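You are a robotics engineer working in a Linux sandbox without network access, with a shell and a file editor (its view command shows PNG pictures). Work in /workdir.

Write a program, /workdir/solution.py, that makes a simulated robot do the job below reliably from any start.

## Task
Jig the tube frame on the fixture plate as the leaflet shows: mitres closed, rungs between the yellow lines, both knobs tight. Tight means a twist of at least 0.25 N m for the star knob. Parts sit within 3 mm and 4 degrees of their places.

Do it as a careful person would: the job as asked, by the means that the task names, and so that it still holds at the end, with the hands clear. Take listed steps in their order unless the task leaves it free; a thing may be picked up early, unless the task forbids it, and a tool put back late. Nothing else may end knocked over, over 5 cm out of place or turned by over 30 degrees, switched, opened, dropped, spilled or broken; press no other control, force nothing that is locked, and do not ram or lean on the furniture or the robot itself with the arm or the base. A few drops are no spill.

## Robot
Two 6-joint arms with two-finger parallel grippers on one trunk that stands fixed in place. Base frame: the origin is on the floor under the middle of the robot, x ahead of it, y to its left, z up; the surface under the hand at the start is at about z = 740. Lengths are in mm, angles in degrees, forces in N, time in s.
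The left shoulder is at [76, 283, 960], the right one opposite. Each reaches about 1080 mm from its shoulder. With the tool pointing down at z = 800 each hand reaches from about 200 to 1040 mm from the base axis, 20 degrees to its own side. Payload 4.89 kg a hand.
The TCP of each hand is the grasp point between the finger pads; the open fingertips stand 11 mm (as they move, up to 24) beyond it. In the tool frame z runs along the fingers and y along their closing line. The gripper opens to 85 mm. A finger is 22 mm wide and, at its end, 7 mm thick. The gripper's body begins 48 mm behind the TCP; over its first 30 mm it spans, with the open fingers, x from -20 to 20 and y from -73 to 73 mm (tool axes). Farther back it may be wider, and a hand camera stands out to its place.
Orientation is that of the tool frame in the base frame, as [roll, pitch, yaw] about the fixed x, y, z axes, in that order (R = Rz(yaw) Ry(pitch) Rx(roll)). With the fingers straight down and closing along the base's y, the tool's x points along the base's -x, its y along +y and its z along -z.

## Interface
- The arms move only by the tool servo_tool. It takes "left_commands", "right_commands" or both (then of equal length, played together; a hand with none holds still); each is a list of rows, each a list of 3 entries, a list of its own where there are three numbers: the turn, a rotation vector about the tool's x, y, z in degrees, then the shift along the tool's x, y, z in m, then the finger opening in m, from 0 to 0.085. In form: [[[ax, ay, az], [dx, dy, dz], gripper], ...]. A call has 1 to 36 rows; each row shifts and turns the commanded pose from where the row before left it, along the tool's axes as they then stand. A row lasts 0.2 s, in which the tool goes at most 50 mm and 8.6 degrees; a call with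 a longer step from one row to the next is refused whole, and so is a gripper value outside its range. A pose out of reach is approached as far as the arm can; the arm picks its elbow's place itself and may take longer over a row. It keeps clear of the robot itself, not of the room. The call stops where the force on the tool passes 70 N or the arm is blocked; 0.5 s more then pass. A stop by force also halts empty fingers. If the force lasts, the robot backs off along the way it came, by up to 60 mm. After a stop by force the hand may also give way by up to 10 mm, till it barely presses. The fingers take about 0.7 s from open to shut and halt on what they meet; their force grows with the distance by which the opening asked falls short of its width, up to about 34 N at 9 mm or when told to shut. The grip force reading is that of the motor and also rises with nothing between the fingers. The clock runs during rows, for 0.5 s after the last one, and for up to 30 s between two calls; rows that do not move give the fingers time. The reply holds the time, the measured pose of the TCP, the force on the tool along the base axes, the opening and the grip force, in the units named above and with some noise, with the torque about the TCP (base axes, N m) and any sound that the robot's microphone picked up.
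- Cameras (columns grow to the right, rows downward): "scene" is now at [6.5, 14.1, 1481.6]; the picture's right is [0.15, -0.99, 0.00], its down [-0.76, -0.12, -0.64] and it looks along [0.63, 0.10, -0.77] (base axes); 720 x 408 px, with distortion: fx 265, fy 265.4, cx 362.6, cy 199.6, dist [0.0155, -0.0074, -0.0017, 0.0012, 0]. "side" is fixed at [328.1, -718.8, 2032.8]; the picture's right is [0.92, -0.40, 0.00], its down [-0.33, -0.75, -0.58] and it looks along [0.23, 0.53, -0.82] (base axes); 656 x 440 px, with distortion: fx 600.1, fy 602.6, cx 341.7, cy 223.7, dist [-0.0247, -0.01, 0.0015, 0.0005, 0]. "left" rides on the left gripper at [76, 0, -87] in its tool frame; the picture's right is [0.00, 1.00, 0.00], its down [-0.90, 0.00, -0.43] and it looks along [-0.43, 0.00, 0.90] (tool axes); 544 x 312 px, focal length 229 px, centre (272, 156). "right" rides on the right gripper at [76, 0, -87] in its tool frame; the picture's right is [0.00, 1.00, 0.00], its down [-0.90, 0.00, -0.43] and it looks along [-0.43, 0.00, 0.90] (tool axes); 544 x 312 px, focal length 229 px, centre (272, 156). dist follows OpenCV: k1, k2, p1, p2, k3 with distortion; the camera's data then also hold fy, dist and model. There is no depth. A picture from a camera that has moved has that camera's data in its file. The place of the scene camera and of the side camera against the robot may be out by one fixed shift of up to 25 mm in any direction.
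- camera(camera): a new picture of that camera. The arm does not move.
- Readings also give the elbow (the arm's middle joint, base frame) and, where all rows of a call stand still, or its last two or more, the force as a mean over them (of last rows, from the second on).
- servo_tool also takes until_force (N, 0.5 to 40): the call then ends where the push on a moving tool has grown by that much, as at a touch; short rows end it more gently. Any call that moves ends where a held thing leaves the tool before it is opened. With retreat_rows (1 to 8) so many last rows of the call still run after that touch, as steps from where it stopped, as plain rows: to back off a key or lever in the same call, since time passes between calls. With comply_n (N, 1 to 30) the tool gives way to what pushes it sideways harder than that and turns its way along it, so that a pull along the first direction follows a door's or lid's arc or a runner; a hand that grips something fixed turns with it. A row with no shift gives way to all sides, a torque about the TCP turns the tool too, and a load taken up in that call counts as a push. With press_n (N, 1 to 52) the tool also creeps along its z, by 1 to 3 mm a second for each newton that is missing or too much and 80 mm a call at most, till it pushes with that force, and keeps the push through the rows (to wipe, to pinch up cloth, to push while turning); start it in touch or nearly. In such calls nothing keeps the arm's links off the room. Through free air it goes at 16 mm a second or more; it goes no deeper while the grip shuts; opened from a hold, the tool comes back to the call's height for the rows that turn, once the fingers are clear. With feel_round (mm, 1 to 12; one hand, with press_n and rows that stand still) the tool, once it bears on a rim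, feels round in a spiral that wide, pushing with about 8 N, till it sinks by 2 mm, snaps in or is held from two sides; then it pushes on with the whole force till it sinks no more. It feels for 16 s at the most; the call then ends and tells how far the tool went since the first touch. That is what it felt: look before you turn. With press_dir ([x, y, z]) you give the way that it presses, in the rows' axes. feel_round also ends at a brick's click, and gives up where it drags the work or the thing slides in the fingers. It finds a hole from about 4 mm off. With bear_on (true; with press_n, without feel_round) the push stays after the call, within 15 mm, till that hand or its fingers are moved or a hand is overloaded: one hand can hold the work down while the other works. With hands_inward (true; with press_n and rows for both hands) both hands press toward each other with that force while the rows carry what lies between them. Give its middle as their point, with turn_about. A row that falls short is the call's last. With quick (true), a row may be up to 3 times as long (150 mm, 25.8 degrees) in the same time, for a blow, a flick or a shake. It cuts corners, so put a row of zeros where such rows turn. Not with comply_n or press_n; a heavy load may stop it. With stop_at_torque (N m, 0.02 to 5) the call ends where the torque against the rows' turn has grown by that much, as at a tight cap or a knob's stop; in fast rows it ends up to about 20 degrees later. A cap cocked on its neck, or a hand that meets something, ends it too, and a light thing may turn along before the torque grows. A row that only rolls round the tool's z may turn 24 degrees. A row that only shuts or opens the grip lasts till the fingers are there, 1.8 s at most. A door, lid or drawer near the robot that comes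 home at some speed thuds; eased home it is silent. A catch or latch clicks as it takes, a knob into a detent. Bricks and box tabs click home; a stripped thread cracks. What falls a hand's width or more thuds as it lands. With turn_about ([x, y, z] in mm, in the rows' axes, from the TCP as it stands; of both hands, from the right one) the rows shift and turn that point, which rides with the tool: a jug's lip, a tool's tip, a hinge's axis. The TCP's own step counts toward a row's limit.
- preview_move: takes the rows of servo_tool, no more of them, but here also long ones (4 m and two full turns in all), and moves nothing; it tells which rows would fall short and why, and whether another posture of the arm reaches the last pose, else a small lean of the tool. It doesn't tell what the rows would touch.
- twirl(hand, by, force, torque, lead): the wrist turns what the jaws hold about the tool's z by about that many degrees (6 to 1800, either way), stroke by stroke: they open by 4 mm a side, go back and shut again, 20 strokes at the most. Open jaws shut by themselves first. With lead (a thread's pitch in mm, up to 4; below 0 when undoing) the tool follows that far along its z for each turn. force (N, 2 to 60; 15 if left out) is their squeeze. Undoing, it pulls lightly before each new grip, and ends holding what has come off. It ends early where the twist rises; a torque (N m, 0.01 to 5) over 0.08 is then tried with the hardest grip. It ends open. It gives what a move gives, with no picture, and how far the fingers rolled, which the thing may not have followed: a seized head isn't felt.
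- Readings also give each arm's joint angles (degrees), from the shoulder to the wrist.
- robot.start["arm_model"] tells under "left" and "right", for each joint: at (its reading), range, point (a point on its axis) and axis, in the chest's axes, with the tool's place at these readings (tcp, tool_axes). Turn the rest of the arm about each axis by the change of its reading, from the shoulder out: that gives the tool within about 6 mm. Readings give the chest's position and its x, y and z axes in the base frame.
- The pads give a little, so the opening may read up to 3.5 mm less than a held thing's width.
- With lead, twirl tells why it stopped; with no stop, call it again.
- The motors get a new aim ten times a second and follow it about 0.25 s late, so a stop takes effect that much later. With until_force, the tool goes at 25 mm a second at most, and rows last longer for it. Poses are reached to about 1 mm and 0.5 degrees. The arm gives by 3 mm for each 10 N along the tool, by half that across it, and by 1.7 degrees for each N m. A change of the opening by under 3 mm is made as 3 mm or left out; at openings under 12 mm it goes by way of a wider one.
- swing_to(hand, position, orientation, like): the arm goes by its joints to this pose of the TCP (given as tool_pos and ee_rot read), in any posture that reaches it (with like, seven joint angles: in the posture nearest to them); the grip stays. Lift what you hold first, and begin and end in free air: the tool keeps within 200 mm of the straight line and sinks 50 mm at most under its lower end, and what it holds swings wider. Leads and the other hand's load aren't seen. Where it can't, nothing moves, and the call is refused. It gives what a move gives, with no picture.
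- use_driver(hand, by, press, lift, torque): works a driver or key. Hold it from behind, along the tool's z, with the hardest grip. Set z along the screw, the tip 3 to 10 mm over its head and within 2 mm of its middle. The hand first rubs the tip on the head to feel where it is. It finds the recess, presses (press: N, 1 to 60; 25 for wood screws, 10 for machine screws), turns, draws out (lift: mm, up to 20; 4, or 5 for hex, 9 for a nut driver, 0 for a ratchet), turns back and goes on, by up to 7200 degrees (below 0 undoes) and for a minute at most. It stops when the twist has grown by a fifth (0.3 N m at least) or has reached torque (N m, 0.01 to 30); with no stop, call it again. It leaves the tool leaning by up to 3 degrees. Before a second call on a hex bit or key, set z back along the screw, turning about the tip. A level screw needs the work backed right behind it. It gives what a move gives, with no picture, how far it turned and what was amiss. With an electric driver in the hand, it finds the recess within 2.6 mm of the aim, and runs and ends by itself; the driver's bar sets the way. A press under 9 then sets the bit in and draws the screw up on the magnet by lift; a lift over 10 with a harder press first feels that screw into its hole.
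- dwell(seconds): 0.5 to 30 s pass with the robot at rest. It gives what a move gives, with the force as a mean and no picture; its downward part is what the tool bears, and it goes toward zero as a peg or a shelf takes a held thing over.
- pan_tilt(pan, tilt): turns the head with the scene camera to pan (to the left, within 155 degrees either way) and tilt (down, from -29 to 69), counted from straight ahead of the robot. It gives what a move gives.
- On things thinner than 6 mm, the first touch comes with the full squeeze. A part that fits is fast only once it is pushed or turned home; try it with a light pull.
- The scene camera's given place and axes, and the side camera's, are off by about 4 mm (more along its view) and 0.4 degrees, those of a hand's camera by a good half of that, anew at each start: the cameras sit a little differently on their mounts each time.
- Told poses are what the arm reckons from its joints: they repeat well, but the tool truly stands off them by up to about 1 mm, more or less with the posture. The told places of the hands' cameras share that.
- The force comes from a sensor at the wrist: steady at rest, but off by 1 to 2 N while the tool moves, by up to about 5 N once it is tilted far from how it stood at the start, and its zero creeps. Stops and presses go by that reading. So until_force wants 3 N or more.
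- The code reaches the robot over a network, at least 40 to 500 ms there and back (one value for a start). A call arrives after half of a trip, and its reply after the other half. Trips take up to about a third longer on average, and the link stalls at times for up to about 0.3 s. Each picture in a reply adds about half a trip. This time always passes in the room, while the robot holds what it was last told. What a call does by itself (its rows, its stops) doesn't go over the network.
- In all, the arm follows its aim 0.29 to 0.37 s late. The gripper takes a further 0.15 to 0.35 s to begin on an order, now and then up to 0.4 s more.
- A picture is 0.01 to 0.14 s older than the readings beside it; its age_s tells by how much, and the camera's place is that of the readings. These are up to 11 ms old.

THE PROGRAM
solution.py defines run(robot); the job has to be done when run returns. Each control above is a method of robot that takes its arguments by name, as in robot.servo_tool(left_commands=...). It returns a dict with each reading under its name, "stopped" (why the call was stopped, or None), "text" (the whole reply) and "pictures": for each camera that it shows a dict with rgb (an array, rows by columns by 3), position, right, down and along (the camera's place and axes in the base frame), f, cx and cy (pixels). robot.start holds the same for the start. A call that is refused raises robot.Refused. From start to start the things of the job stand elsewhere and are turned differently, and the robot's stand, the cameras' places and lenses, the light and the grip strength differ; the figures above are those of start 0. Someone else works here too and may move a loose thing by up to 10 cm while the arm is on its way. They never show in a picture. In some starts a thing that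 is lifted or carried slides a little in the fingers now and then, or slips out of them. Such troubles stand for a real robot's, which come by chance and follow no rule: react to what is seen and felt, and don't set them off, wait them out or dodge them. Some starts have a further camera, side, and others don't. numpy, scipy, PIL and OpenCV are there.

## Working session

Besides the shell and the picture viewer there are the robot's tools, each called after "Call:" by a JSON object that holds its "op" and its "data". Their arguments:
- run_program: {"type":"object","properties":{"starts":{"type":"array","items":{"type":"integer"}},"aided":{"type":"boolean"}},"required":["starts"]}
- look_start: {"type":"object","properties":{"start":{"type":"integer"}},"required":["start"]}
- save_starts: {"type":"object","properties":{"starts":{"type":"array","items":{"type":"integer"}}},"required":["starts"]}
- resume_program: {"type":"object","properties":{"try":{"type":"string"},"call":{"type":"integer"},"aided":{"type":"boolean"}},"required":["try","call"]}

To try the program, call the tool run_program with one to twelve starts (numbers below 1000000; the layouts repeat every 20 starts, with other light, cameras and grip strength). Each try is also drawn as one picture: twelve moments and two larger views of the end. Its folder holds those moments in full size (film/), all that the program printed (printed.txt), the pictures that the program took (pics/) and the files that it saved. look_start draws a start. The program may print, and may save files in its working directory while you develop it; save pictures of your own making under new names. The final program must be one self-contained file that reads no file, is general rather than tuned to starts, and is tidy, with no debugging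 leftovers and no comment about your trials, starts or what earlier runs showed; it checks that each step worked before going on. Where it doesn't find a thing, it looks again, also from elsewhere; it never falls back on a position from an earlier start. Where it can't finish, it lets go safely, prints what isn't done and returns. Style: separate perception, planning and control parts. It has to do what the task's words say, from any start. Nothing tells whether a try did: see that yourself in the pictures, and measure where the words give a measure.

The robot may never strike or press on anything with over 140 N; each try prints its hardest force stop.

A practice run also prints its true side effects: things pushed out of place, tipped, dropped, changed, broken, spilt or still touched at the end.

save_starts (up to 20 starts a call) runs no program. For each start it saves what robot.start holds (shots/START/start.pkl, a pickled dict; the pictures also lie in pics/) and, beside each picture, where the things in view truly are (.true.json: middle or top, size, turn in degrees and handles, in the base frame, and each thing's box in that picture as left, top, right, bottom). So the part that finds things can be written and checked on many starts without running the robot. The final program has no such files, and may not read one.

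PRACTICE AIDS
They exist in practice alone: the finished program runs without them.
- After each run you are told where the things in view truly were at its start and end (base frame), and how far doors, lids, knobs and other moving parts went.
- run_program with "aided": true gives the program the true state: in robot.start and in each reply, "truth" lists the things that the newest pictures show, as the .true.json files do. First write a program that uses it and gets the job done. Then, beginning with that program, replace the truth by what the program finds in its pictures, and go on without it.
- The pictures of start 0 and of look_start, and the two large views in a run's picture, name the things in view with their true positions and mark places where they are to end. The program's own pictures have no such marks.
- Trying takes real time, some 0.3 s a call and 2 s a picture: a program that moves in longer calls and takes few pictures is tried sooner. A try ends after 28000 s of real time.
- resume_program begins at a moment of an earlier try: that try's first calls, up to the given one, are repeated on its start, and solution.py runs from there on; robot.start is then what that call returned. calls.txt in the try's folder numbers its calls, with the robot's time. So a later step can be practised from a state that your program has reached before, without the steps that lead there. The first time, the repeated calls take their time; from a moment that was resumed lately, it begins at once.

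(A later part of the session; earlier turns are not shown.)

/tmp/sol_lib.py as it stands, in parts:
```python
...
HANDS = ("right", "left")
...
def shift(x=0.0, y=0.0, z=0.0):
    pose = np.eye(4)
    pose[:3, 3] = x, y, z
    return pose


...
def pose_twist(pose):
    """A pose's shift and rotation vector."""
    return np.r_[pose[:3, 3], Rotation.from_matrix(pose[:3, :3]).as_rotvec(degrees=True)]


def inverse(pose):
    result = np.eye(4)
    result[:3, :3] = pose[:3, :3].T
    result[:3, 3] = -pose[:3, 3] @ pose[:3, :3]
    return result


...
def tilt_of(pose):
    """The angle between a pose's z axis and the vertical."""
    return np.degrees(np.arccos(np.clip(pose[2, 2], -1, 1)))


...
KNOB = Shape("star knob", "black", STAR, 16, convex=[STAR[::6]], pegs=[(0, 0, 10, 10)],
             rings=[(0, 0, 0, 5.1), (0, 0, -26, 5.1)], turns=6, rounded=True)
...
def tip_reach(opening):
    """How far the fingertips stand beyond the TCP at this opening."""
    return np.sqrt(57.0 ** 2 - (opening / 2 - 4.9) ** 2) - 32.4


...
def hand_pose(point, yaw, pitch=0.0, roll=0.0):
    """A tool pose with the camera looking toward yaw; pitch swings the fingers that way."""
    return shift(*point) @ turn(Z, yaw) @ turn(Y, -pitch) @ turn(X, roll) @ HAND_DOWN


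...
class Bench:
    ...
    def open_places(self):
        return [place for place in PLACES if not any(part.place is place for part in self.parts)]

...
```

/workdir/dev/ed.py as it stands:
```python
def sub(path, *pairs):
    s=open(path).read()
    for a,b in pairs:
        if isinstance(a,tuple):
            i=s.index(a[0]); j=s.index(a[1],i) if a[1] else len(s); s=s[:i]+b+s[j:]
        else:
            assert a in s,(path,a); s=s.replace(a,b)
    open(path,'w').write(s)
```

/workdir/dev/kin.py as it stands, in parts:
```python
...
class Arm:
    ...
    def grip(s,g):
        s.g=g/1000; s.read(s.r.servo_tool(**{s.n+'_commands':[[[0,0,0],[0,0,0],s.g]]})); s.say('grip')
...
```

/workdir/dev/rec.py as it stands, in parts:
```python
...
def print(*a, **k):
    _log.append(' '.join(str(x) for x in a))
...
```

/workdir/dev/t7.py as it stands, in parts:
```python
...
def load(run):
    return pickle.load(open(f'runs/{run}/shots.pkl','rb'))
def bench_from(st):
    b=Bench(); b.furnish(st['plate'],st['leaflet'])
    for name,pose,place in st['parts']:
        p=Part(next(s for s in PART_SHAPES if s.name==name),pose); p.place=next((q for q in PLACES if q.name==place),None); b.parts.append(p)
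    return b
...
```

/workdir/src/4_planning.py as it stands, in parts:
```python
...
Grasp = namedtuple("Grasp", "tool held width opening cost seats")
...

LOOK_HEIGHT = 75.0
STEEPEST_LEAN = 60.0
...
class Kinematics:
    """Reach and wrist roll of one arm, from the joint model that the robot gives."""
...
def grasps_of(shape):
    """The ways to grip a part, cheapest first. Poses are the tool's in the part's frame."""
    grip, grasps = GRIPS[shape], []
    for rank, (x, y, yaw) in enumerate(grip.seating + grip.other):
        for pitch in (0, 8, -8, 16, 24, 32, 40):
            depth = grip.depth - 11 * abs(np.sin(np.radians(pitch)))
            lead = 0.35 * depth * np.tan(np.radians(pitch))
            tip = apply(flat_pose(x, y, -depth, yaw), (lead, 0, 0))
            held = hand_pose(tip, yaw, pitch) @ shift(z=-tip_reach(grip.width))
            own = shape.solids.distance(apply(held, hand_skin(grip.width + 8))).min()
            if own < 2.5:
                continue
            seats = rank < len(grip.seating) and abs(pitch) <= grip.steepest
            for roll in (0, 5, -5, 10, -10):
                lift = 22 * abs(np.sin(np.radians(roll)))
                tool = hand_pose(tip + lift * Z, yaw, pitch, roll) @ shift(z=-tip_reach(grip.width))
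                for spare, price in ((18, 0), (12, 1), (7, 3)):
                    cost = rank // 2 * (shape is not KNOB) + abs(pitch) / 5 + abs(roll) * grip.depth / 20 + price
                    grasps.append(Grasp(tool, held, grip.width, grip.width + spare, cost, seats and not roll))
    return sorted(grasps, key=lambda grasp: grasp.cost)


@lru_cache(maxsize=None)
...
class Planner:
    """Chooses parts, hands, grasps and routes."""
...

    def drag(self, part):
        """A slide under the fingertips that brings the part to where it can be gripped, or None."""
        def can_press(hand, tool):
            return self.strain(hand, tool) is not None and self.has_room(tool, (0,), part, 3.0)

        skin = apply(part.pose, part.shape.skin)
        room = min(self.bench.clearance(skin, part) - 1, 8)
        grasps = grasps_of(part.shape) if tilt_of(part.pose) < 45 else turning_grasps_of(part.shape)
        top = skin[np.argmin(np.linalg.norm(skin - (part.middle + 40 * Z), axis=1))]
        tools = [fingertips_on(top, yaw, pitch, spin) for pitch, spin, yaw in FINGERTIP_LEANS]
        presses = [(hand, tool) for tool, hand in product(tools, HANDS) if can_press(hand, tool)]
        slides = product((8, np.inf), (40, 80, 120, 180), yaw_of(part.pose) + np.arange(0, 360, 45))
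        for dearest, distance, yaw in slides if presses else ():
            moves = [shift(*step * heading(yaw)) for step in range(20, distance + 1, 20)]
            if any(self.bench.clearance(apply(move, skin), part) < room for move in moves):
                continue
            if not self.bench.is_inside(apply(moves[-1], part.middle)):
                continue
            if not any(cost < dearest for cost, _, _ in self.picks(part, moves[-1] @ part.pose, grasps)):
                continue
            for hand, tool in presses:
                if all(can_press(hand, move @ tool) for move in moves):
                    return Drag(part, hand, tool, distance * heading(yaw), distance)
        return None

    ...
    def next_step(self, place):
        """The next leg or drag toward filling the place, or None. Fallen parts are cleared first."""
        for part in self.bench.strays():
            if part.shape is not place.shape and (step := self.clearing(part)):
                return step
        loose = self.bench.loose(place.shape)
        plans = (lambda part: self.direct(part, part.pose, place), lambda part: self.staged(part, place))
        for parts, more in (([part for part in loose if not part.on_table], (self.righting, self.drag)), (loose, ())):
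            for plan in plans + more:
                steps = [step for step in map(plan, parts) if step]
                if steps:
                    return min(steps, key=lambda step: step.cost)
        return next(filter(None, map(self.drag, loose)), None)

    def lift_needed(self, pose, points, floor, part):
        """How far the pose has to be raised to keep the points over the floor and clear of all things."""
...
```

```bash
cd /workdir && grep -A5 "^\[2[3-9].\] right clamp bar\|^\[313\]" runs/043_start201/log.txt | grep -v check | cut -c1-170; echo; grep -h -A3 "clamp bar: .* cost \([4-9]\|1[0-9]\)\." runs/03[4589]*/log.txt | grep "closed\|met\|^\[" | cut -c1-130 | head -70
```

```text
[239] right clamp bar: left stage cost 5.8 [956. 132. 746.]
    confirm [0.91 0.01 0.02] s1.00 w1.00 n107
    closed w0.0 [-1.8  1.1  8.3] [-0.11  0.08 -0.05] [-0.88  0.74 -5.59 -0.1   0.03 -0.16]
Looking again, as the grip missed.
  TROUBLE 246 ('clamp bar', array([956., 133., 746.]))
--
[263] right clamp bar: left stage cost 6.6 [964. 131. 746.]
    confirm [ 0.42  0.13 -0.06] s1.00 w1.00 n107
    closed w0.0 [-2.2  1.2  7.9] [-0.07  0.02 -0.01] [-0.07 -1.14 -4.85  0.   -0.1   0.02]
Looking again, as the grip missed.
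  TROUBLE 270 ('clamp bar', array([964., 132., 746.]))
--
[287] right clamp bar: left stage cost 8.3 [976. 130. 746.]
    confirm [ 1.18 -0.33 -0.09] s1.00 w1.00 n97
    closed w26.4 [-0.1  0.4  0.2] [-0.03 -0.02 -0.07] [-0.17  0.77 -0.01  0.04  0.05  0.26]
    held0 [-1.47  0.04  7.66  0.21 -0.5   0.82] s0.84 w0.95 n142
[298] right clamp bar: right direct cost 0.1 [560. -90. 746.]
    confirm [ 0.16 -1.59 -0.45] s1.00 w1.00 n174
    closed w26.1 [ 0.   0.5 -0.7] [-0.09  0.    0.01] [-0.16  0.51 -0.08  0.    0.2  -0.25]
    held0 [ 0.32  0.62  0.18 -0.02 -0.29  0.22] s0.99 w1.00 n137
    held1 [-0.54  0.49 -0.35 -0.    0.16  0.22] s0.99 w1.00 n138 w26.1 [ 0.8  0.2 -2. ] [-0.01  0.11  0.  ]
    plate [ 0.43  0.94  1.14  0.06 -0.04  0.08] s0.97 w1.00 n302
--
[313] left clamp bar: right stage cost 12.0 [932. -81. 746.]
    confirm [ 1.47 -0.99  0.24] s1.00 w1.00 n97
    closed w26.4 [ 0.1 -0.7 -0.5] [ 0.11 -0.02 -0.01] [ 0.22  1.01 -0.72 -0.19  0.2  -0.07]
    held0 [ 0.5   0.3   1.29  0.05 -0.03 -0.26] s1.00 w1.00 n94
[324] left clamp bar: left direct cost 1.0 [560. -90. 746.]
    confirm [-0.54 -0.16  0.11] s1.00 w1.00 n164

[464] right clamp bar: left stage cost 5.8 [956. 133. 746.]
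    closed w26.8 [ 0.8  0.2 -0.4] [0.02 0.04 0.01] [ 0.07  0.16 -0.49  0.2  -0.24  0.21]
[577] left clamp bar: right stage cost 11.4 [932. -80. 746.]
    closed w26.4 [-1.1 -0.4 -0.2] [ 0.01 -0.1   0.01] [-0.01 -0.41 -0.56  0.14 -0.18 -0.31]
[425] right clamp bar: left stage cost 10.9 [498. -59. 752.]
    closed w11.9 [0.1 0.1 0.7] [-0.03  0.   -0.01] [-0.11  0.68  0.25  0.31 -0.09 -0.17]
[430] right clamp bar: left direct cost 6.3 [934. 160. 746.]
    closed w26.0 [0.7 0.1 0.6] [-0.07  0.02 -0.01] [ 0.41  0.48 -0.64  0.09 -0.4   0.03]
[484] left clamp bar: left stage cost 8.8 [940. -65. 746.]
    closed w26.0 [ 1.2  0.4 -1.3] [-0.19  0.1  -0.11] [-0.42  0.   -0.02 -0.18 -0.1  -0.12]
[464] left clamp bar: left stage cost 4.4 [840.  76. 758.]
    closed w26.4 [-0.3  0.4  1.4] [ 0.   -0.14  0.01] [-0.27 -0.07 -0.44 -0.12  0.32  0.32]
[280] right clamp bar: left stage cost 5.9 [957. 132. 746.]
    closed w26.8 [-1.7  0.5  0.2] [-0.13 -0.14  0.  ] [-0.43 -0.07  0.29  0.    0.16  0.29]
[306] left clamp bar: right stage cost 11.2 [934. -81. 746.]
    met [  0.14   0.1  -12.59  -0.19  -0.1    0.09] [-0.1  0.5  2.2] [-0.06 -0.03  0.05]
Looking again, as the fingers met something.
[331] left clamp bar: right stage cost 11.3 [934. -81. 746.]
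    closed w26.4 [-0.5  0.6  0.9] [-0.13 -0.03  0.03] [ 0.87  0.08  0.41 -0.05  0.13 -0.31]
[253] right clamp bar: left direct cost 5.5 [935. 159. 746.]
    met [-0.03 -0.34 -5.61 -0.2  -0.2  -0.02] [ 0.  -0.8 -0.4] [ 0.08 -0.18  0.01]
Looking again, as the fingers met something.
[276] right clamp bar: left direct cost 7.5 [935. 159. 746.]
    met [ 0.11  0.37 -9.06 -0.09 -0.   -0.11] [ 1.  -2.2  0.3] [ 0.25 -0.1   0.  ]
Looking again, as the fingers met something.
[299] right clamp bar: left direct cost 9.5 [935. 159. 746.]
    closed w26.0 [-0.5 -1.6  0.9] [ 0.24 -0.07  0.  ] [-0.48 -0.51  0.64 -0.04  0.1   0.23]
[314] left clamp bar: left stage cost 8.9 [940. -67. 746.]
    closed w26.0 [-0.8 -1.5  1.5] [ 0.29 -0.12  0.07] [-0.04  0.08  0.04  0.06 -0.11  0.25]
[345] left clamp bar: left direct cost 4.1 [914.  63. 746.]
    closed w26.0 [ 0.1 -1.1  0.9] [ 0.16  0.01 -0.01] [ 0.28  0.3  -0.1  -0.18 -0.1   0.14]
[356] right clamp bar: right stage cost 6.3 [ 947. -121.  746.]
    closed w26.5 [-0.4 -0.1  0.4] [-0.06 -0.03  0.02] [ 0.46  0.21 -0.28  0.   -0.11 -0.07]
[410] right clamp bar: left stage cost 5.4 [722. -53. 793.]
    closed w26.5 [1.1 0.3 2. ] [-0.02  0.18  0.01] [ 0.15  0.22 -0.4  -0.29  0.05  0.03]
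[439] left clamp bar: left stage cost 6.9 [952.  88. 746.]
    closed w26.5 [0.6 1.5 1.4] [-0.17  0.14 -0.04] [-0.08  0.62 -0.38 -0.3   0.16 -0.21]
[475] right clamp bar: left stage cost 10.9 [712. -79. 801.]
    closed w12.0 [-2.2  0.2 -1.1] [-0.08 -0.3   0.01] [-0.44 -0.13 -0.99  0.31  0.32  0.05]
[438] right clamp bar: right stage cost 6.0 [ 744. -169.  795.]
    closed w26.0 [-0.9  1.   0.2] [-0.18 -0.15  0.01] [ 0.1   0.47  0.18 -0.16 -0.17  0.02]
[399] right clamp bar: right stage cost 4.5 [ 673. -160.  794.]
    closed w26.3 [0.5 0.4 1. ] [-0.11 -0.03  0.02] [ 0.18  0.53  0.05  0.06  0.3  -0.13]
[425] left clamp bar: left direct cost 4.8 [835.  16. 746.]
    closed w25.9 [-0.1  0.3  1.8] [ 0.17 -0.01  0.03] [-0.57 -0.32 -0.2  -0.01  0.1  -0.09]
[298] left clamp bar: right direct cost 6.6 [885. -65. 746.]
    closed w25.9 [-1.3  0.7  1.7] [-0.08 -0.08  0.01] [ 0.33  0.19  0.46  0.   -0.1  -0.36]
[232] left clamp bar: left direct cost 4.0 [892.   6. 746.]
    closed w26.0 [0.  0.8 0.6] [-0.15  0.08 -0.03] [-0.03 -0.89 -0.79 -0.16 -0.2  -0.21]
[242] left clamp bar: left stage cost 6.5 [917.  11. 746.]
    closed w26.4 [-0.5 -0.2  0.1] [ 0.17 -0.01 -0.01] [-0.26  0.36 -0.28  0.17 -0.18 -0.25]
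[249] right clamp bar: right direct cost 7.6 [946. -67. 746.]
    closed w26.0 [-0.7  0.   1.3] [-0.22  0.02 -0.09] [-0.08 -0.38 -0.05 -0.12  0.1   0.3 ]
[279] left clamp bar: left stage cost 8.1 [1023.  400.  746.]
    closed w26.4 [-0.5 -0.4  1.5] [ 0.12 -0.02  0.05] [ 0.35 -0.31 -0.02  0.2   0.1  -0.01]
[253] right clamp bar: right stage cost 6.4 [ 947. -119.  746.]
    closed w26.4 [-0.2 -0.2  1.6] [0.3  0.04 0.  ] [-0.51 -0.48  0.34 -0.2   0.01  0.21]
[280] left clamp bar: left stage cost 6.8 [952.  90. 746.]
    closed w0.0 [-1.4  0.6  7.7] [ 0.09  0.15 -0.01] [ 0.33 -0.97 -5.81  0.    0.06 -0.26]
[304] left clamp bar: left stage cost 7.4 [959.  88. 746.]
    closed w26.4 [-0.1 -0.1  1. ] [0.07 0.04 0.03] [-0.2  -0.17 -0.2  -0.2  -0.03  0.16]
```

```bash
cd /workdir && python3 - <<'E'
import sys; sys.path.insert(0,'dev')
from ed import sub
sub('src/4_planning.py',
('''                tool = hand_pose(tip + lift * Z, yaw, pitch, roll) @ shift(z=-tip_reach(grip.width))
                for spare, price in ((18, 0), (12, 1), (7, 3)):
                    cost = rank // 2 * (shape is not KNOB) + abs(pitch) / 5 + abs(roll) * grip.depth / 20 + price
                    grasps.append(Grasp(tool, held, grip.width, grip.width + spare, cost, seats and not roll))
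''','''                tool = hand_pose(tip + lift * Z, yaw, pitch, roll) @ shift(z=-tip_reach(grip.width))
                bite = grip.depth - lift - grip.width / 2 * abs(np.sin(np.radians(roll)))
                cost = rank // 2 * (shape is not KNOB) + abs(pitch) / 5 + abs(roll) * grip.depth / 20
                cost += RISKY if bite < LEAST_BITE else 0
                for spare, price in ((18, 0), (12, 1), (7, 3)):
                    grasps.append(Grasp(tool, held, grip.width, grip.width + spare, cost + price, seats and not roll))
'''),
('''LOOK_HEIGHT = 75.0''','''# Costs of an easy grasp and of a risky one, such as one where a finger reaches only a few mm down the part's side.
EASY, RISKY = 8.0, 20.0
LEAST_BITE = 5.0

LOOK_HEIGHT = 75.0'''),
('''    def drag(self, part):
        """A slide under the fingertips that brings the part to where it can be gripped, or None."""''',
'''    def drag(self, part, limits=(EASY, RISKY, np.inf)):
        """A slide under the fingertips to where the part has a grasp below the first limit that can be met, or None."""'''),
('product((8, np.inf), (40, 80, 120, 180)','product(limits, (40, 80, 120, 180)'),
('for dearest, distance, yaw in slides','for limit, distance, yaw in slides'),
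('any(cost < dearest for','any(cost < limit for'),
('''                if steps:
                    return min(steps, key=lambda step: step.cost)
''','''                if steps:
                    best = min(steps, key=lambda step: step.cost)
                    is_risky = best.part.on_table and best.cost > RISKY
                    return is_risky and self.drag(best.part, (EASY, 0.7 * RISKY)) or best
'''))
E
cat > dev/t35.py <<'E'
# plans for the unmoved layouts
from t7 import *
for run in sys.argv[1:]:
    D=load(run); K={h:Kinematics(D['start'],h) for h in HANDS}; st=D['states'][min(k for k,s in D['states'].items() if len(s['parts'])==14)]
    b=bench_from(st); P=Planner(b,K); out=[]
    while b.open_places():
        place=b.open_places()[0]; s=P.next_step(place)
        if s is None: out.append('NONE'); break
        if isinstance(s,Drag): out.append('%s DRAG %s %.0f'%(s.part.shape.name,s.offset[:2].round(),180-tilt_of(s.tool))); s.part.pose=shift(*s.offset)@s.part.pose; continue
        if s.cost>4: out.append('%s %.1f (p%.0f r%.0f)'%(s.part.shape.name,s.cost,180-tilt_of(s.grasp.held),np.linalg.norm(pose_twist(inverse(s.grasp.held)@s.grasp.tool)[3:])))
        s.part.pose=s.target; s.part.place=s.place
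    print(run,out,flush=True)
E
export OMP_NUM_THREADS=1 OPENBLAS_NUM_THREADS=1; (python3 dev/t35.py $(ls runs | grep ^035) > /tmp/a.txt &) ; python3 dev/t35.py $(ls runs | grep ^039); sleep 8; cat /tmp/a.txt
```

```text
039_start130 []
039_start131 []
039_start132 ['short tube 5.6 (p0 r0)', 'clamp bar 6.4 (p8 r5)']
039_start133 []
039_start134 []
039_start135 ['corner stop 5.5 (p16 r0)', 'clamp bar 7.5 (p16 r0)', 'clamp bar DRAG [-119.   18.] 32', 'clamp bar 5.5 (p8 r0)']
039_start136 ['clamp bar 6.4 (p0 r5)', 'clamp bar 8.4 (p16 r5)', 'star knob 5.8 (p24 r0)']
039_start137 []
039_start138 []
039_start139 ['corner stop 7.0 (p8 r0)']
035_start100 []
035_start101 ['clamp bar 6.6 (p8 r5)', 'clamp bar 11.1 (p8 r5)']
035_start102 []
035_start103 ['clamp bar 6.5 (p8 r0)', 'clamp bar 9.9 (p32 r0)']
035_start104 []
035_start105 ['corner stop 7.2 (p0 r5)']
035_start106 ['clamp bar 4.1 (p8 r0)', 'clamp bar 4.1 (p8 r0)']
035_start107 []
035_start108 ['clamp bar 6.9 (p8 r0)']
035_start109 ['long tube 8.7 (p8 r0)']
```

```bash
cd /workdir && cat build.sh && wc -l src/*.py && ./build.sh final && awk 'length>120{print FILENAME": "FNR": "length}' solution.py; grep -n "DBG\|VERBOSE\|LAST" solution.py | head
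```

```text
#!/bin/bash
# ./build.sh dev [extra] | ./build.sh final
cd /workdir
if [ "$1" = final ]; then cat src/[1-9]*.py | grep -v '# DBG$' > solution.py; else cat src/[1-9]*.py $2 dev/rec.py > solution.py; fi
python3 -m py_compile solution.py && wc -l solution.py
  294 src/1_geometry.py
  143 src/2_bench.py
  608 src/3_perception.py
  419 src/4_planning.py
  160 src/5_control.py
  347 src/6_job.py
 1971 total
1942 solution.py
```

```bash
cd /workdir && cat src/1_geometry.py src/2_bench.py
```

```text
"""Jig the tube frame on the fixture plate, in the order of the leaflet.

Corner stops, long tubes, short tubes, rungs, clamp bars, star knobs. Every part
is located with a hand camera before it is gripped, measured in the fingers
against the plate's holes before it is lowered, and inspected after release.
Poses are 4 x 4 matrices in the base frame; lengths are mm, angles degrees.
"""
from collections import Counter, namedtuple
from functools import cached_property, lru_cache
from itertools import islice, product

import cv2
import numpy as np
from scipy.ndimage import map_coordinates
from scipy.optimize import least_squares
from scipy.spatial import ConvexHull
from scipy.spatial.transform import Rotation

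# =============================================================================
# Geometry: poses, solids and the shapes of the things
# =============================================================================

X, Y, Z = np.eye(3)
TABLE_Z = 740.0
HANDS = ("right", "left")
SIDE = {"left": 1, "right": -1}


def unit(vector):
    return vector / np.linalg.norm(vector)


def shift(x=0.0, y=0.0, z=0.0):
    pose = np.eye(4)
    pose[:3, 3] = x, y, z
    return pose


def turn(axis, degrees):
    pose = np.eye(4)
    pose[:3, :3] = cv2.Rodrigues(np.radians(degrees) * np.asarray(axis, float))[0]
    return pose


def flat_pose(x, y, z, yaw):
    return shift(x, y, z) @ turn(Z, yaw)


def twist_pose(twist):
    """The pose with shift twist[:3] and rotation vector twist[3:]."""
    return shift(*twist[:3]) @ turn(twist[3:], 1.0)


def pose_twist(pose):
    """A pose's shift and rotation vector."""
    return np.r_[pose[:3, 3], Rotation.from_matrix(pose[:3, :3]).as_rotvec(degrees=True)]


def inverse(pose):
    result = np.eye(4)
    result[:3, :3] = pose[:3, :3].T
    result[:3, 3] = -pose[:3, 3] @ pose[:3, :3]
    return result


def apply(pose, points):
    return np.asarray(points, float) @ pose[:3, :3].T + pose[:3, 3]


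def yaw_of(pose):
    return np.degrees(np.arctan2(pose[1, 0], pose[0, 0]))


def tilt_of(pose):
    """The angle between a pose's z axis and the vertical."""
    return np.degrees(np.arccos(np.clip(pose[2, 2], -1, 1)))


def raised(pose, height):
    return shift(z=height) @ pose


def heading(yaw):
    return turn(Z, yaw)[:3, 0]


def rectangle(half_x, half_y):
    return np.array([(-half_x, -half_y), (half_x, -half_y), (half_x, half_y), (-half_x, half_y)], float)


def circle(x, y, radius, count):
    angle = np.arange(count) * 2 * np.pi / count
    return np.c_[x + radius * np.cos(angle), y + radius * np.sin(angle)]


def prism(outline, low, high):
    return np.array([(x, y, z) for x, y in outline for z in (low, high)], float)


class Solids:
    """A union of convex solids, each given by its planes (normal, offset)."""

    def __init__(self, blocks=()):
        self.blocks = list(blocks)

    @classmethod
    def around(cls, *corner_sets):
        return cls(np.unique(ConvexHull(corners).equations.round(6), axis=0) for corners in corner_sets)

    def __add__(self, other):
        return Solids(self.blocks + other.blocks)

    def moved(self, pose):
        back = inverse(pose)
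        return Solids(block @ back for block in self.blocks)

    def grown(self, margin):
        return Solids(block - (0, 0, 0, margin) for block in self.blocks)

    def distance(self, points):
        """A lower bound of each point's distance; negative inside."""
        least = np.full(len(points), np.inf)
        for block in self.blocks:
            least = np.minimum(least, (block[:, :3] @ points.T + block[:, 3:]).max(axis=0))
        return least

    def hide(self, eye, points):
        """Which points lie behind or in a solid, as seen from the eye."""
        hidden = np.zeros(len(points), bool)
        for block in self.blocks:
            near, far = block[:, :3] @ eye[:, None] + block[:, 3:], block[:, :3] @ points.T + block[:, 3:]
            maybe = ~((near > 0) & (far > 0)).any(axis=0)
            if maybe.any():
                far = far[:, maybe]
                crossing = near / np.where(near == far, 1e-9, near - far)
                enter = np.where(near > 0, crossing, 0.0).max(axis=0)
                leave = np.where((near <= 0) & (far > 0), crossing, 1.0).min(axis=0)
                hidden[maybe] |= enter < leave
        return hidden


def surface_points(corners, spacing):
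    """Points spread over the surface of the corners' convex hull."""
    points = []
    for triangle in corners[ConvexHull(corners).simplices]:
        count = int(np.linalg.norm(triangle - np.roll(triangle, 1, 0), axis=1).max() / spacing) + 1
        weights = [(i, j, count - i - j) for i in range(count + 1) for j in range(count + 1 - i)]
        points.append(np.array(weights) @ triangle / count)
    points = np.vstack(points)
    keep = np.unique(np.round(points / spacing), axis=0, return_index=True)[1]
    return np.vstack([corners, points[keep]])


class Shape:
    """An upright prism with its top face at z = 0 and round pegs below, and the edges that a camera can see of it.

    Each edge sample has a point, a tangent and the normals of the two faces that
    meet there. Marks (holes, pin heads, painted lines) are edges within a face.
    """

    def __init__(self, name, tone, outline, depth, convex=None, foot=(), pegs=(), rings=(), lines=(),
                 spacing=2.5, turns=1, rounded=False):
        self.name, self.tone, self.depth, self.turns = name, tone, depth, turns
        self.outline = np.array(outline, float)
        self.body = [prism(piece, -depth, 0) for piece in convex or [outline]]
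        self.pieces = self.body + list(foot) + [prism(circle(x, y, radius, 8), -depth - length, -depth)
                                                for x, y, radius, length in pegs]
        self.solids = Solids.around(*self.pieces)
        self.corners = np.vstack(self.pieces)
        self.height = -self.corners[:, 2].min()
        self.middle = (self.corners.min(axis=0) + self.corners.max(axis=0)) / 2
        self.radius = np.linalg.norm(self.corners - self.middle, axis=1).max()
        samples = self._body_edges(spacing, rounded) + self._peg_edges(pegs) + self._marks(rings, lines, spacing)
        self.points, self.tangents, self.face_a, self.face_b, self.edge_ids = map(np.array, zip(*samples))
        self.is_mark, self.is_peg = self.edge_ids < 0, self.points[:, 2] < -depth - 1

    @cached_property
    def skin(self):
        return np.vstack([surface_points(piece, 6.0) for piece in self.pieces])

    @staticmethod
    def _along(start, end, spacing):
        length = np.linalg.norm(end - start)
        inset = min(2.0 / length, 0.5)
        count = max(1, int(round((length - 4) / min(spacing, length / 8))) + 1) if inset < 0.5 else 1
        return [(start + t * (end - start), (end - start) / length) for t in np.linspace(inset, 1 - inset, count)]

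    def _body_edges(self, spacing, rounded):
        top = np.c_[self.outline, np.zeros(len(self.outline))]
        sides = [unit(np.cross(end - start, Z)) for start, end in zip(top, np.roll(top, -1, 0))]
        low, samples = -self.depth * Z, []
        for i, (start, end) in enumerate(zip(top, np.roll(top, -1, 0))):
            edges = [(start, end, Z, sides[i]), (start + low, end + low, -Z, sides[i])]
            if not rounded:
                edges.append((start, start + low, sides[i - 1], sides[i]))
            for k, (a, b, face_a, face_b) in enumerate(edges):
                number = 3 * (6 * i // len(top)) + k
                samples += [(p, t, face_a, face_b, number) for p, t in self._along(a, b, spacing)]
        return samples

    def _peg_edges(self, pegs):
        return [(np.array([x + radius * px, y + radius * py, -self.depth - length]), np.array([-py, px, 0]),
                 -Z, np.array([px, py, 0]), 100 + number)
                for number, (x, y, radius, length) in enumerate(pegs) for px, py in circle(0, 0, 1, 16)]

    def _marks(self, rings, lines, spacing):
        samples = []
        for x, y, z, radius in rings:
            face = -Z if z < 0 else Z
            for px, py in circle(0, 0, 1, 20):
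                point = np.array([x + radius * px, y + radius * py, z])
                samples.append((point, np.array([-py, px, 0]), face, face, -1))
        for start, end in lines:
            samples += [(p, t, Z, Z, -2) for p, t in self._along(np.array(start), np.array(end), spacing)]
        return samples


def rolled(shape, degrees):
    """The turn of a shape about its long axis."""
    return shift(*shape.middle) @ turn(X, degrees) @ shift(*-shape.middle)


def mitred_tube(name, length):
    half = length / 2
    return Shape(name, "steel", [(25 - half, -12.5), (half - 25, -12.5), (half, 12.5), (-half, 12.5)], 25)


STOP_PINS = ((0, 0), (50, 0), (0, 50))
HOLES = tuple(product(range(-100, 101, 50), range(-175, 176, 50)))
STUDS = ((0, -100), (0, 100))
STUD_HEIGHT = 47.0
RUNG_Y = 50.0
STAR = circle(0, 0, 1, 36) * (18.4 + 1.13 * np.cos(np.arange(36) * np.pi / 3))[:, None]

STOP = Shape("corner stop", "blue", [(-12, -12), (62, -12), (62, 12), (12, 12), (12, 62), (-12, 62)], 20,
             convex=[rectangle(37, 12) + (25, 0), rectangle(12, 37) + (0, 25)],
             pegs=[(x, y, 7.5, 11) for x, y in STOP_PINS], rings=[(x, y, 0, 5) for x, y in STOP_PINS], rounded=True)
LONG = mitred_tube("long tube", 324.5)
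SHORT = mitred_tube("short tube", 174.4)
RUNG = Shape("rung", "steel", rectangle(62.25, 12.5), 25, turns=2)
BAR = Shape("clamp bar", "red", rectangle(85, 13), 12, rings=[(0, 0, 0, 5.5), (0, 0, -12, 5.5)], turns=2)
KNOB = Shape("star knob", "black", STAR, 16, convex=[STAR[::6]], pegs=[(0, 0, 10, 10)],
             rings=[(0, 0, 0, 5.1), (0, 0, -26, 5.1)], turns=6, rounded=True)
HUB = Shape("knob's hub", "brass", circle(0, 0, 10, 12), 10, rounded=True)
PLATE = Shape("fixture plate", "plate", rectangle(125, 200), 12, spacing=6.0, turns=2,
              foot=[prism(rectangle(115, 190), -22, -12)],
              rings=[(x, y, 0, 8) for x, y in HOLES],
              lines=[((-60, side * RUNG_Y + offset, 0), (60, side * RUNG_Y + offset, 0))
                     for side in (-1, 1) for offset in (-16.5, -13.1, 13.1, 16.5)])
STUD_SOLIDS = Solids.around(*[prism(circle(x, y, 5.4, 8), 0, STUD_HEIGHT) for x, y in STUDS])
LEAFLET_SOLID = Solids.around(np.array([(x, y, z) for x, z in ((0, 0), (130, 267), (193, 0)) for y in (-211, 211)]))
PART_SHAPES = (STOP, LONG, SHORT, RUNG, BAR, KNOB)

HAND_DOWN = np.diag([-1.0, 1.0, -1.0, 1.0])
CAMERA_IN_TOOL = np.array([76.0, 0.0, -87.0])


def tip_reach(opening):
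    """How far the fingertips stand beyond the TCP at this opening."""
    return np.sqrt(57.0 ** 2 - (opening / 2 - 4.9) ** 2) - 32.4


def finger_pieces(opening):
    """The corners of the convex pieces of both fingers, in the tool frame."""
    pad, tip = opening / 2, tip_reach(opening)
    profiles = (
        (11.0, [(pad, tip), (pad + 7.5, tip), (pad + 10, tip - 12), (pad + 10, tip - 38), (pad, tip - 38)]),
        (14.0, [(pad + 2, tip - 35), (pad + 21, tip - 34), (pad + 31, tip - 42), (68, -72), (66, -90), (14, -90)]),
        (20.0, [(pad + 1, tip - 40), (pad + 15, tip - 40), (21, -85), (6, -85)]))
    return [np.array([(x, side * y, z) for y, z in profile for x in (-half, half)])
            for side in (-1, 1) for half, profile in profiles]


@lru_cache(maxsize=None)
def finger_solids(opening):
    return Solids.around(*finger_pieces(opening))


@lru_cache(maxsize=None)
def hand_skin(opening):
    """Points on the fingers, the gripper's body, the camera and the wrist, in the tool frame."""
    body = [prism(circle(0, 0, 44, 10), -290, -62), prism(rectangle(82, 25) + (19, 0), -125, -68)]
    return np.vstack([surface_points(piece, 5.0) for piece in finger_pieces(opening)]
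                     + [surface_points(piece, 14.0) for piece in body])


def hand_pose(point, yaw, pitch=0.0, roll=0.0):
    """A tool pose with the camera looking toward yaw; pitch swings the fingers that way."""
    return shift(*point) @ turn(Z, yaw) @ turn(Y, -pitch) @ turn(X, roll) @ HAND_DOWN


def camera_pose(point, yaw, pitch=0.0):
    """The tool pose that puts the hand's camera at this point."""
    return hand_pose(point, yaw, pitch) @ shift(*-CAMERA_IN_TOOL)


# =============================================================================
# The bench: the places that the leaflet shows and what is known of the table
# =============================================================================

Place = namedtuple("Place", "name shape pose")

# In the leaflet's order, with poses in the plate's frame.
PLACES = [
    Place("near right corner stop", STOP, flat_pose(-100, -175, 20, 0)),
    Place("far right corner stop", STOP, flat_pose(100, -175, 20, 90)),
    Place("near left corner stop", STOP, flat_pose(-100, 175, 20, 270)),
    Place("far left corner stop", STOP, flat_pose(100, 175, 20, 180)),
    Place("far long tube", LONG, flat_pose(75, 0, 25, -90)),
    Place("near long tube", LONG, flat_pose(-75, 0, 25, 90)),
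    Place("right short tube", SHORT, flat_pose(0, -150, 25, 180)),
    Place("left short tube", SHORT, flat_pose(0, 150, 25, 0)),
    Place("right rung", RUNG, flat_pose(0, -RUNG_Y, 25, 0)),
    Place("left rung", RUNG, flat_pose(0, RUNG_Y, 25, 0)),
    Place("right clamp bar", BAR, flat_pose(*STUDS[0], 37, 0)),
    Place("left clamp bar", BAR, flat_pose(*STUDS[1], 37, 0)),
    Place("right star knob", KNOB, flat_pose(*STUDS[0], 63, 0)),
    Place("left star knob", KNOB, flat_pose(*STUDS[1], 63, 0))]

PLACE_MM, PLACE_DEGREES = 2.5, 3.0


class Part:
    """A part as it was last seen, and the place that it is seated in, if any."""

    def __init__(self, shape, pose):
        self.shape, self.pose = shape, pose
        self.place, self.tight = None, False

    @property
    def middle(self):
        return apply(self.pose, self.shape.middle)

    @property
    def solids(self):
        return self.shape.solids.moved(self.pose)

    @property
    def on_table(self):
        return tilt_of(self.pose) < 2 and abs(self.pose[2, 3] - self.shape.height - TABLE_Z) < 3


class Bench:
    """The plate, the leaflet and the parts."""

    def __init__(self):
        self.plate, self.leaflet, self.fixed = None, Solids(), Solids()
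        self.parts, self.gone = [], []

    def furnish(self, plate, leaflet):
        self.plate, self.leaflet = plate, Solids() if leaflet is None else LEAFLET_SOLID.moved(leaflet)
        self.fixed = (PLATE.solids + STUD_SOLIDS).moved(plate) + self.leaflet

    def solids_of_parts(self, without=None):
        return sum((part.solids for part in self.parts if part is not without), Solids())

    def solids(self, without=None):
        return self.fixed + self.solids_of_parts(without)

    def clearance(self, points, without=None):
        """The least distance of the points from the things on the table."""
        low, high = points.min(axis=0), points.max(axis=0)
        least = self.fixed.distance(points).min()
        for part in self.parts:
            middle, reach = part.middle, part.shape.radius + 30
            if part is not without and (middle > low - reach).all() and (middle < high + reach).all():
                near = points[np.abs(points[:, 2] - middle[2]) < reach]
                least = min(least, part.solids.distance(near).min(initial=np.inf))
        return least

    def is_inside(self, point):
        """Whether the point lies well within the part of the table that the things stand on."""
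        return (np.abs(point - self.plate[:3, 3])[:2] < (300, 480)).all() and point[0] > self.plate[0, 3] - 230

    def lose(self, part):
        """Take a part off the bench; where it was last seen stays a hint for the search."""
        if part in self.parts:
            self.parts.remove(part)
            self.gone = self.gone[-3:] + [part]

    def loose(self, shape):
        return [part for part in self.parts if part.shape is shape and part.place is None]

    def strays(self):
        """The loose parts that lie on or across the plate, apart from a knob that has started on a stud."""
        studs = [place for place in PLACES if place.shape is KNOB]
        return [part for part in self.parts if part.place is None
                and (np.abs(apply(inverse(self.plate) @ part.pose, part.shape.skin))[:, :2] < (122, 197)).all(1).any()
                and not any(self.on_stud(part, place) for place in studs)]

    def missing(self, shape):
        """How many parts of this shape have yet to be found."""
        return sum(place.shape is shape for place in PLACES) - sum(part.shape is shape for part in self.parts)

    def open_places(self):
        return [place for place in PLACES if not any(part.place is place for part in self.parts)]

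    def targets(self, place):
        """The poses that fill the place; a symmetric part has several."""
        return [self.plate @ place.pose @ turn(Z, 360 * k / place.shape.turns) for k in range(place.shape.turns)]

    def misfit(self, pose, place):
        """How far a part with this pose is from the place, as mm and degrees."""
        middle = place.shape.middle
        errors = [inverse(target) @ pose for target in self.targets(place)]
        angle = min(np.linalg.norm(pose_twist(error)[3:]) for error in errors)
        return np.linalg.norm(apply(errors[0], middle) - middle), tilt_of(pose) if place.shape is KNOB else angle

    def fills(self, pose, place, leeway=1.0):
        distance, angle = self.misfit(pose, place)
        return distance < leeway * PLACE_MM and angle < leeway * PLACE_DEGREES

    def note_seated(self):
        """Give the open places to the parts that lie in them; a knob has to have been tightened."""
        for place in self.open_places():
            for part in self.loose(place.shape):
                if self.fills(part.pose, place) and (part.tight or part.shape is not KNOB):
                    part.place = place

    def is_clamped(self, part):
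        """Whether a bar lies across the seated part, or a tight knob holds it."""
        if part.place is None:
            return False
        if part.shape in (BAR, KNOB):
            return any(other.tight and np.linalg.norm(other.middle - part.middle) < 40 for other in self.parts)
        return part.shape in (STOP, LONG) and any(other.shape is BAR and other.place for other in self.parts)

    def is_engaged(self, shape, pose):
        """Whether a part stands level with its pins in holes of the plate, or with its hole over a stud."""
        x, y, z = (inverse(self.plate) @ pose)[:3, 3]
        mates = {STOP: HOLES, BAR: STUDS, KNOB: STUDS}.get(shape, ())
        return tilt_of(pose) < 8 and z > shape.depth - 3 and any(np.hypot(x - a, y - b) < 3 for a, b in mates)

    def on_stud(self, part, place):
        """Whether the part is a knob that has started on this place's stud."""
        offset = (part.pose - self.targets(place)[0])[:3, 3]
        return part.shape is KNOB and np.hypot(*offset[:2]) < 3 and offset[2] < 14 and tilt_of(part.pose) < 6
```

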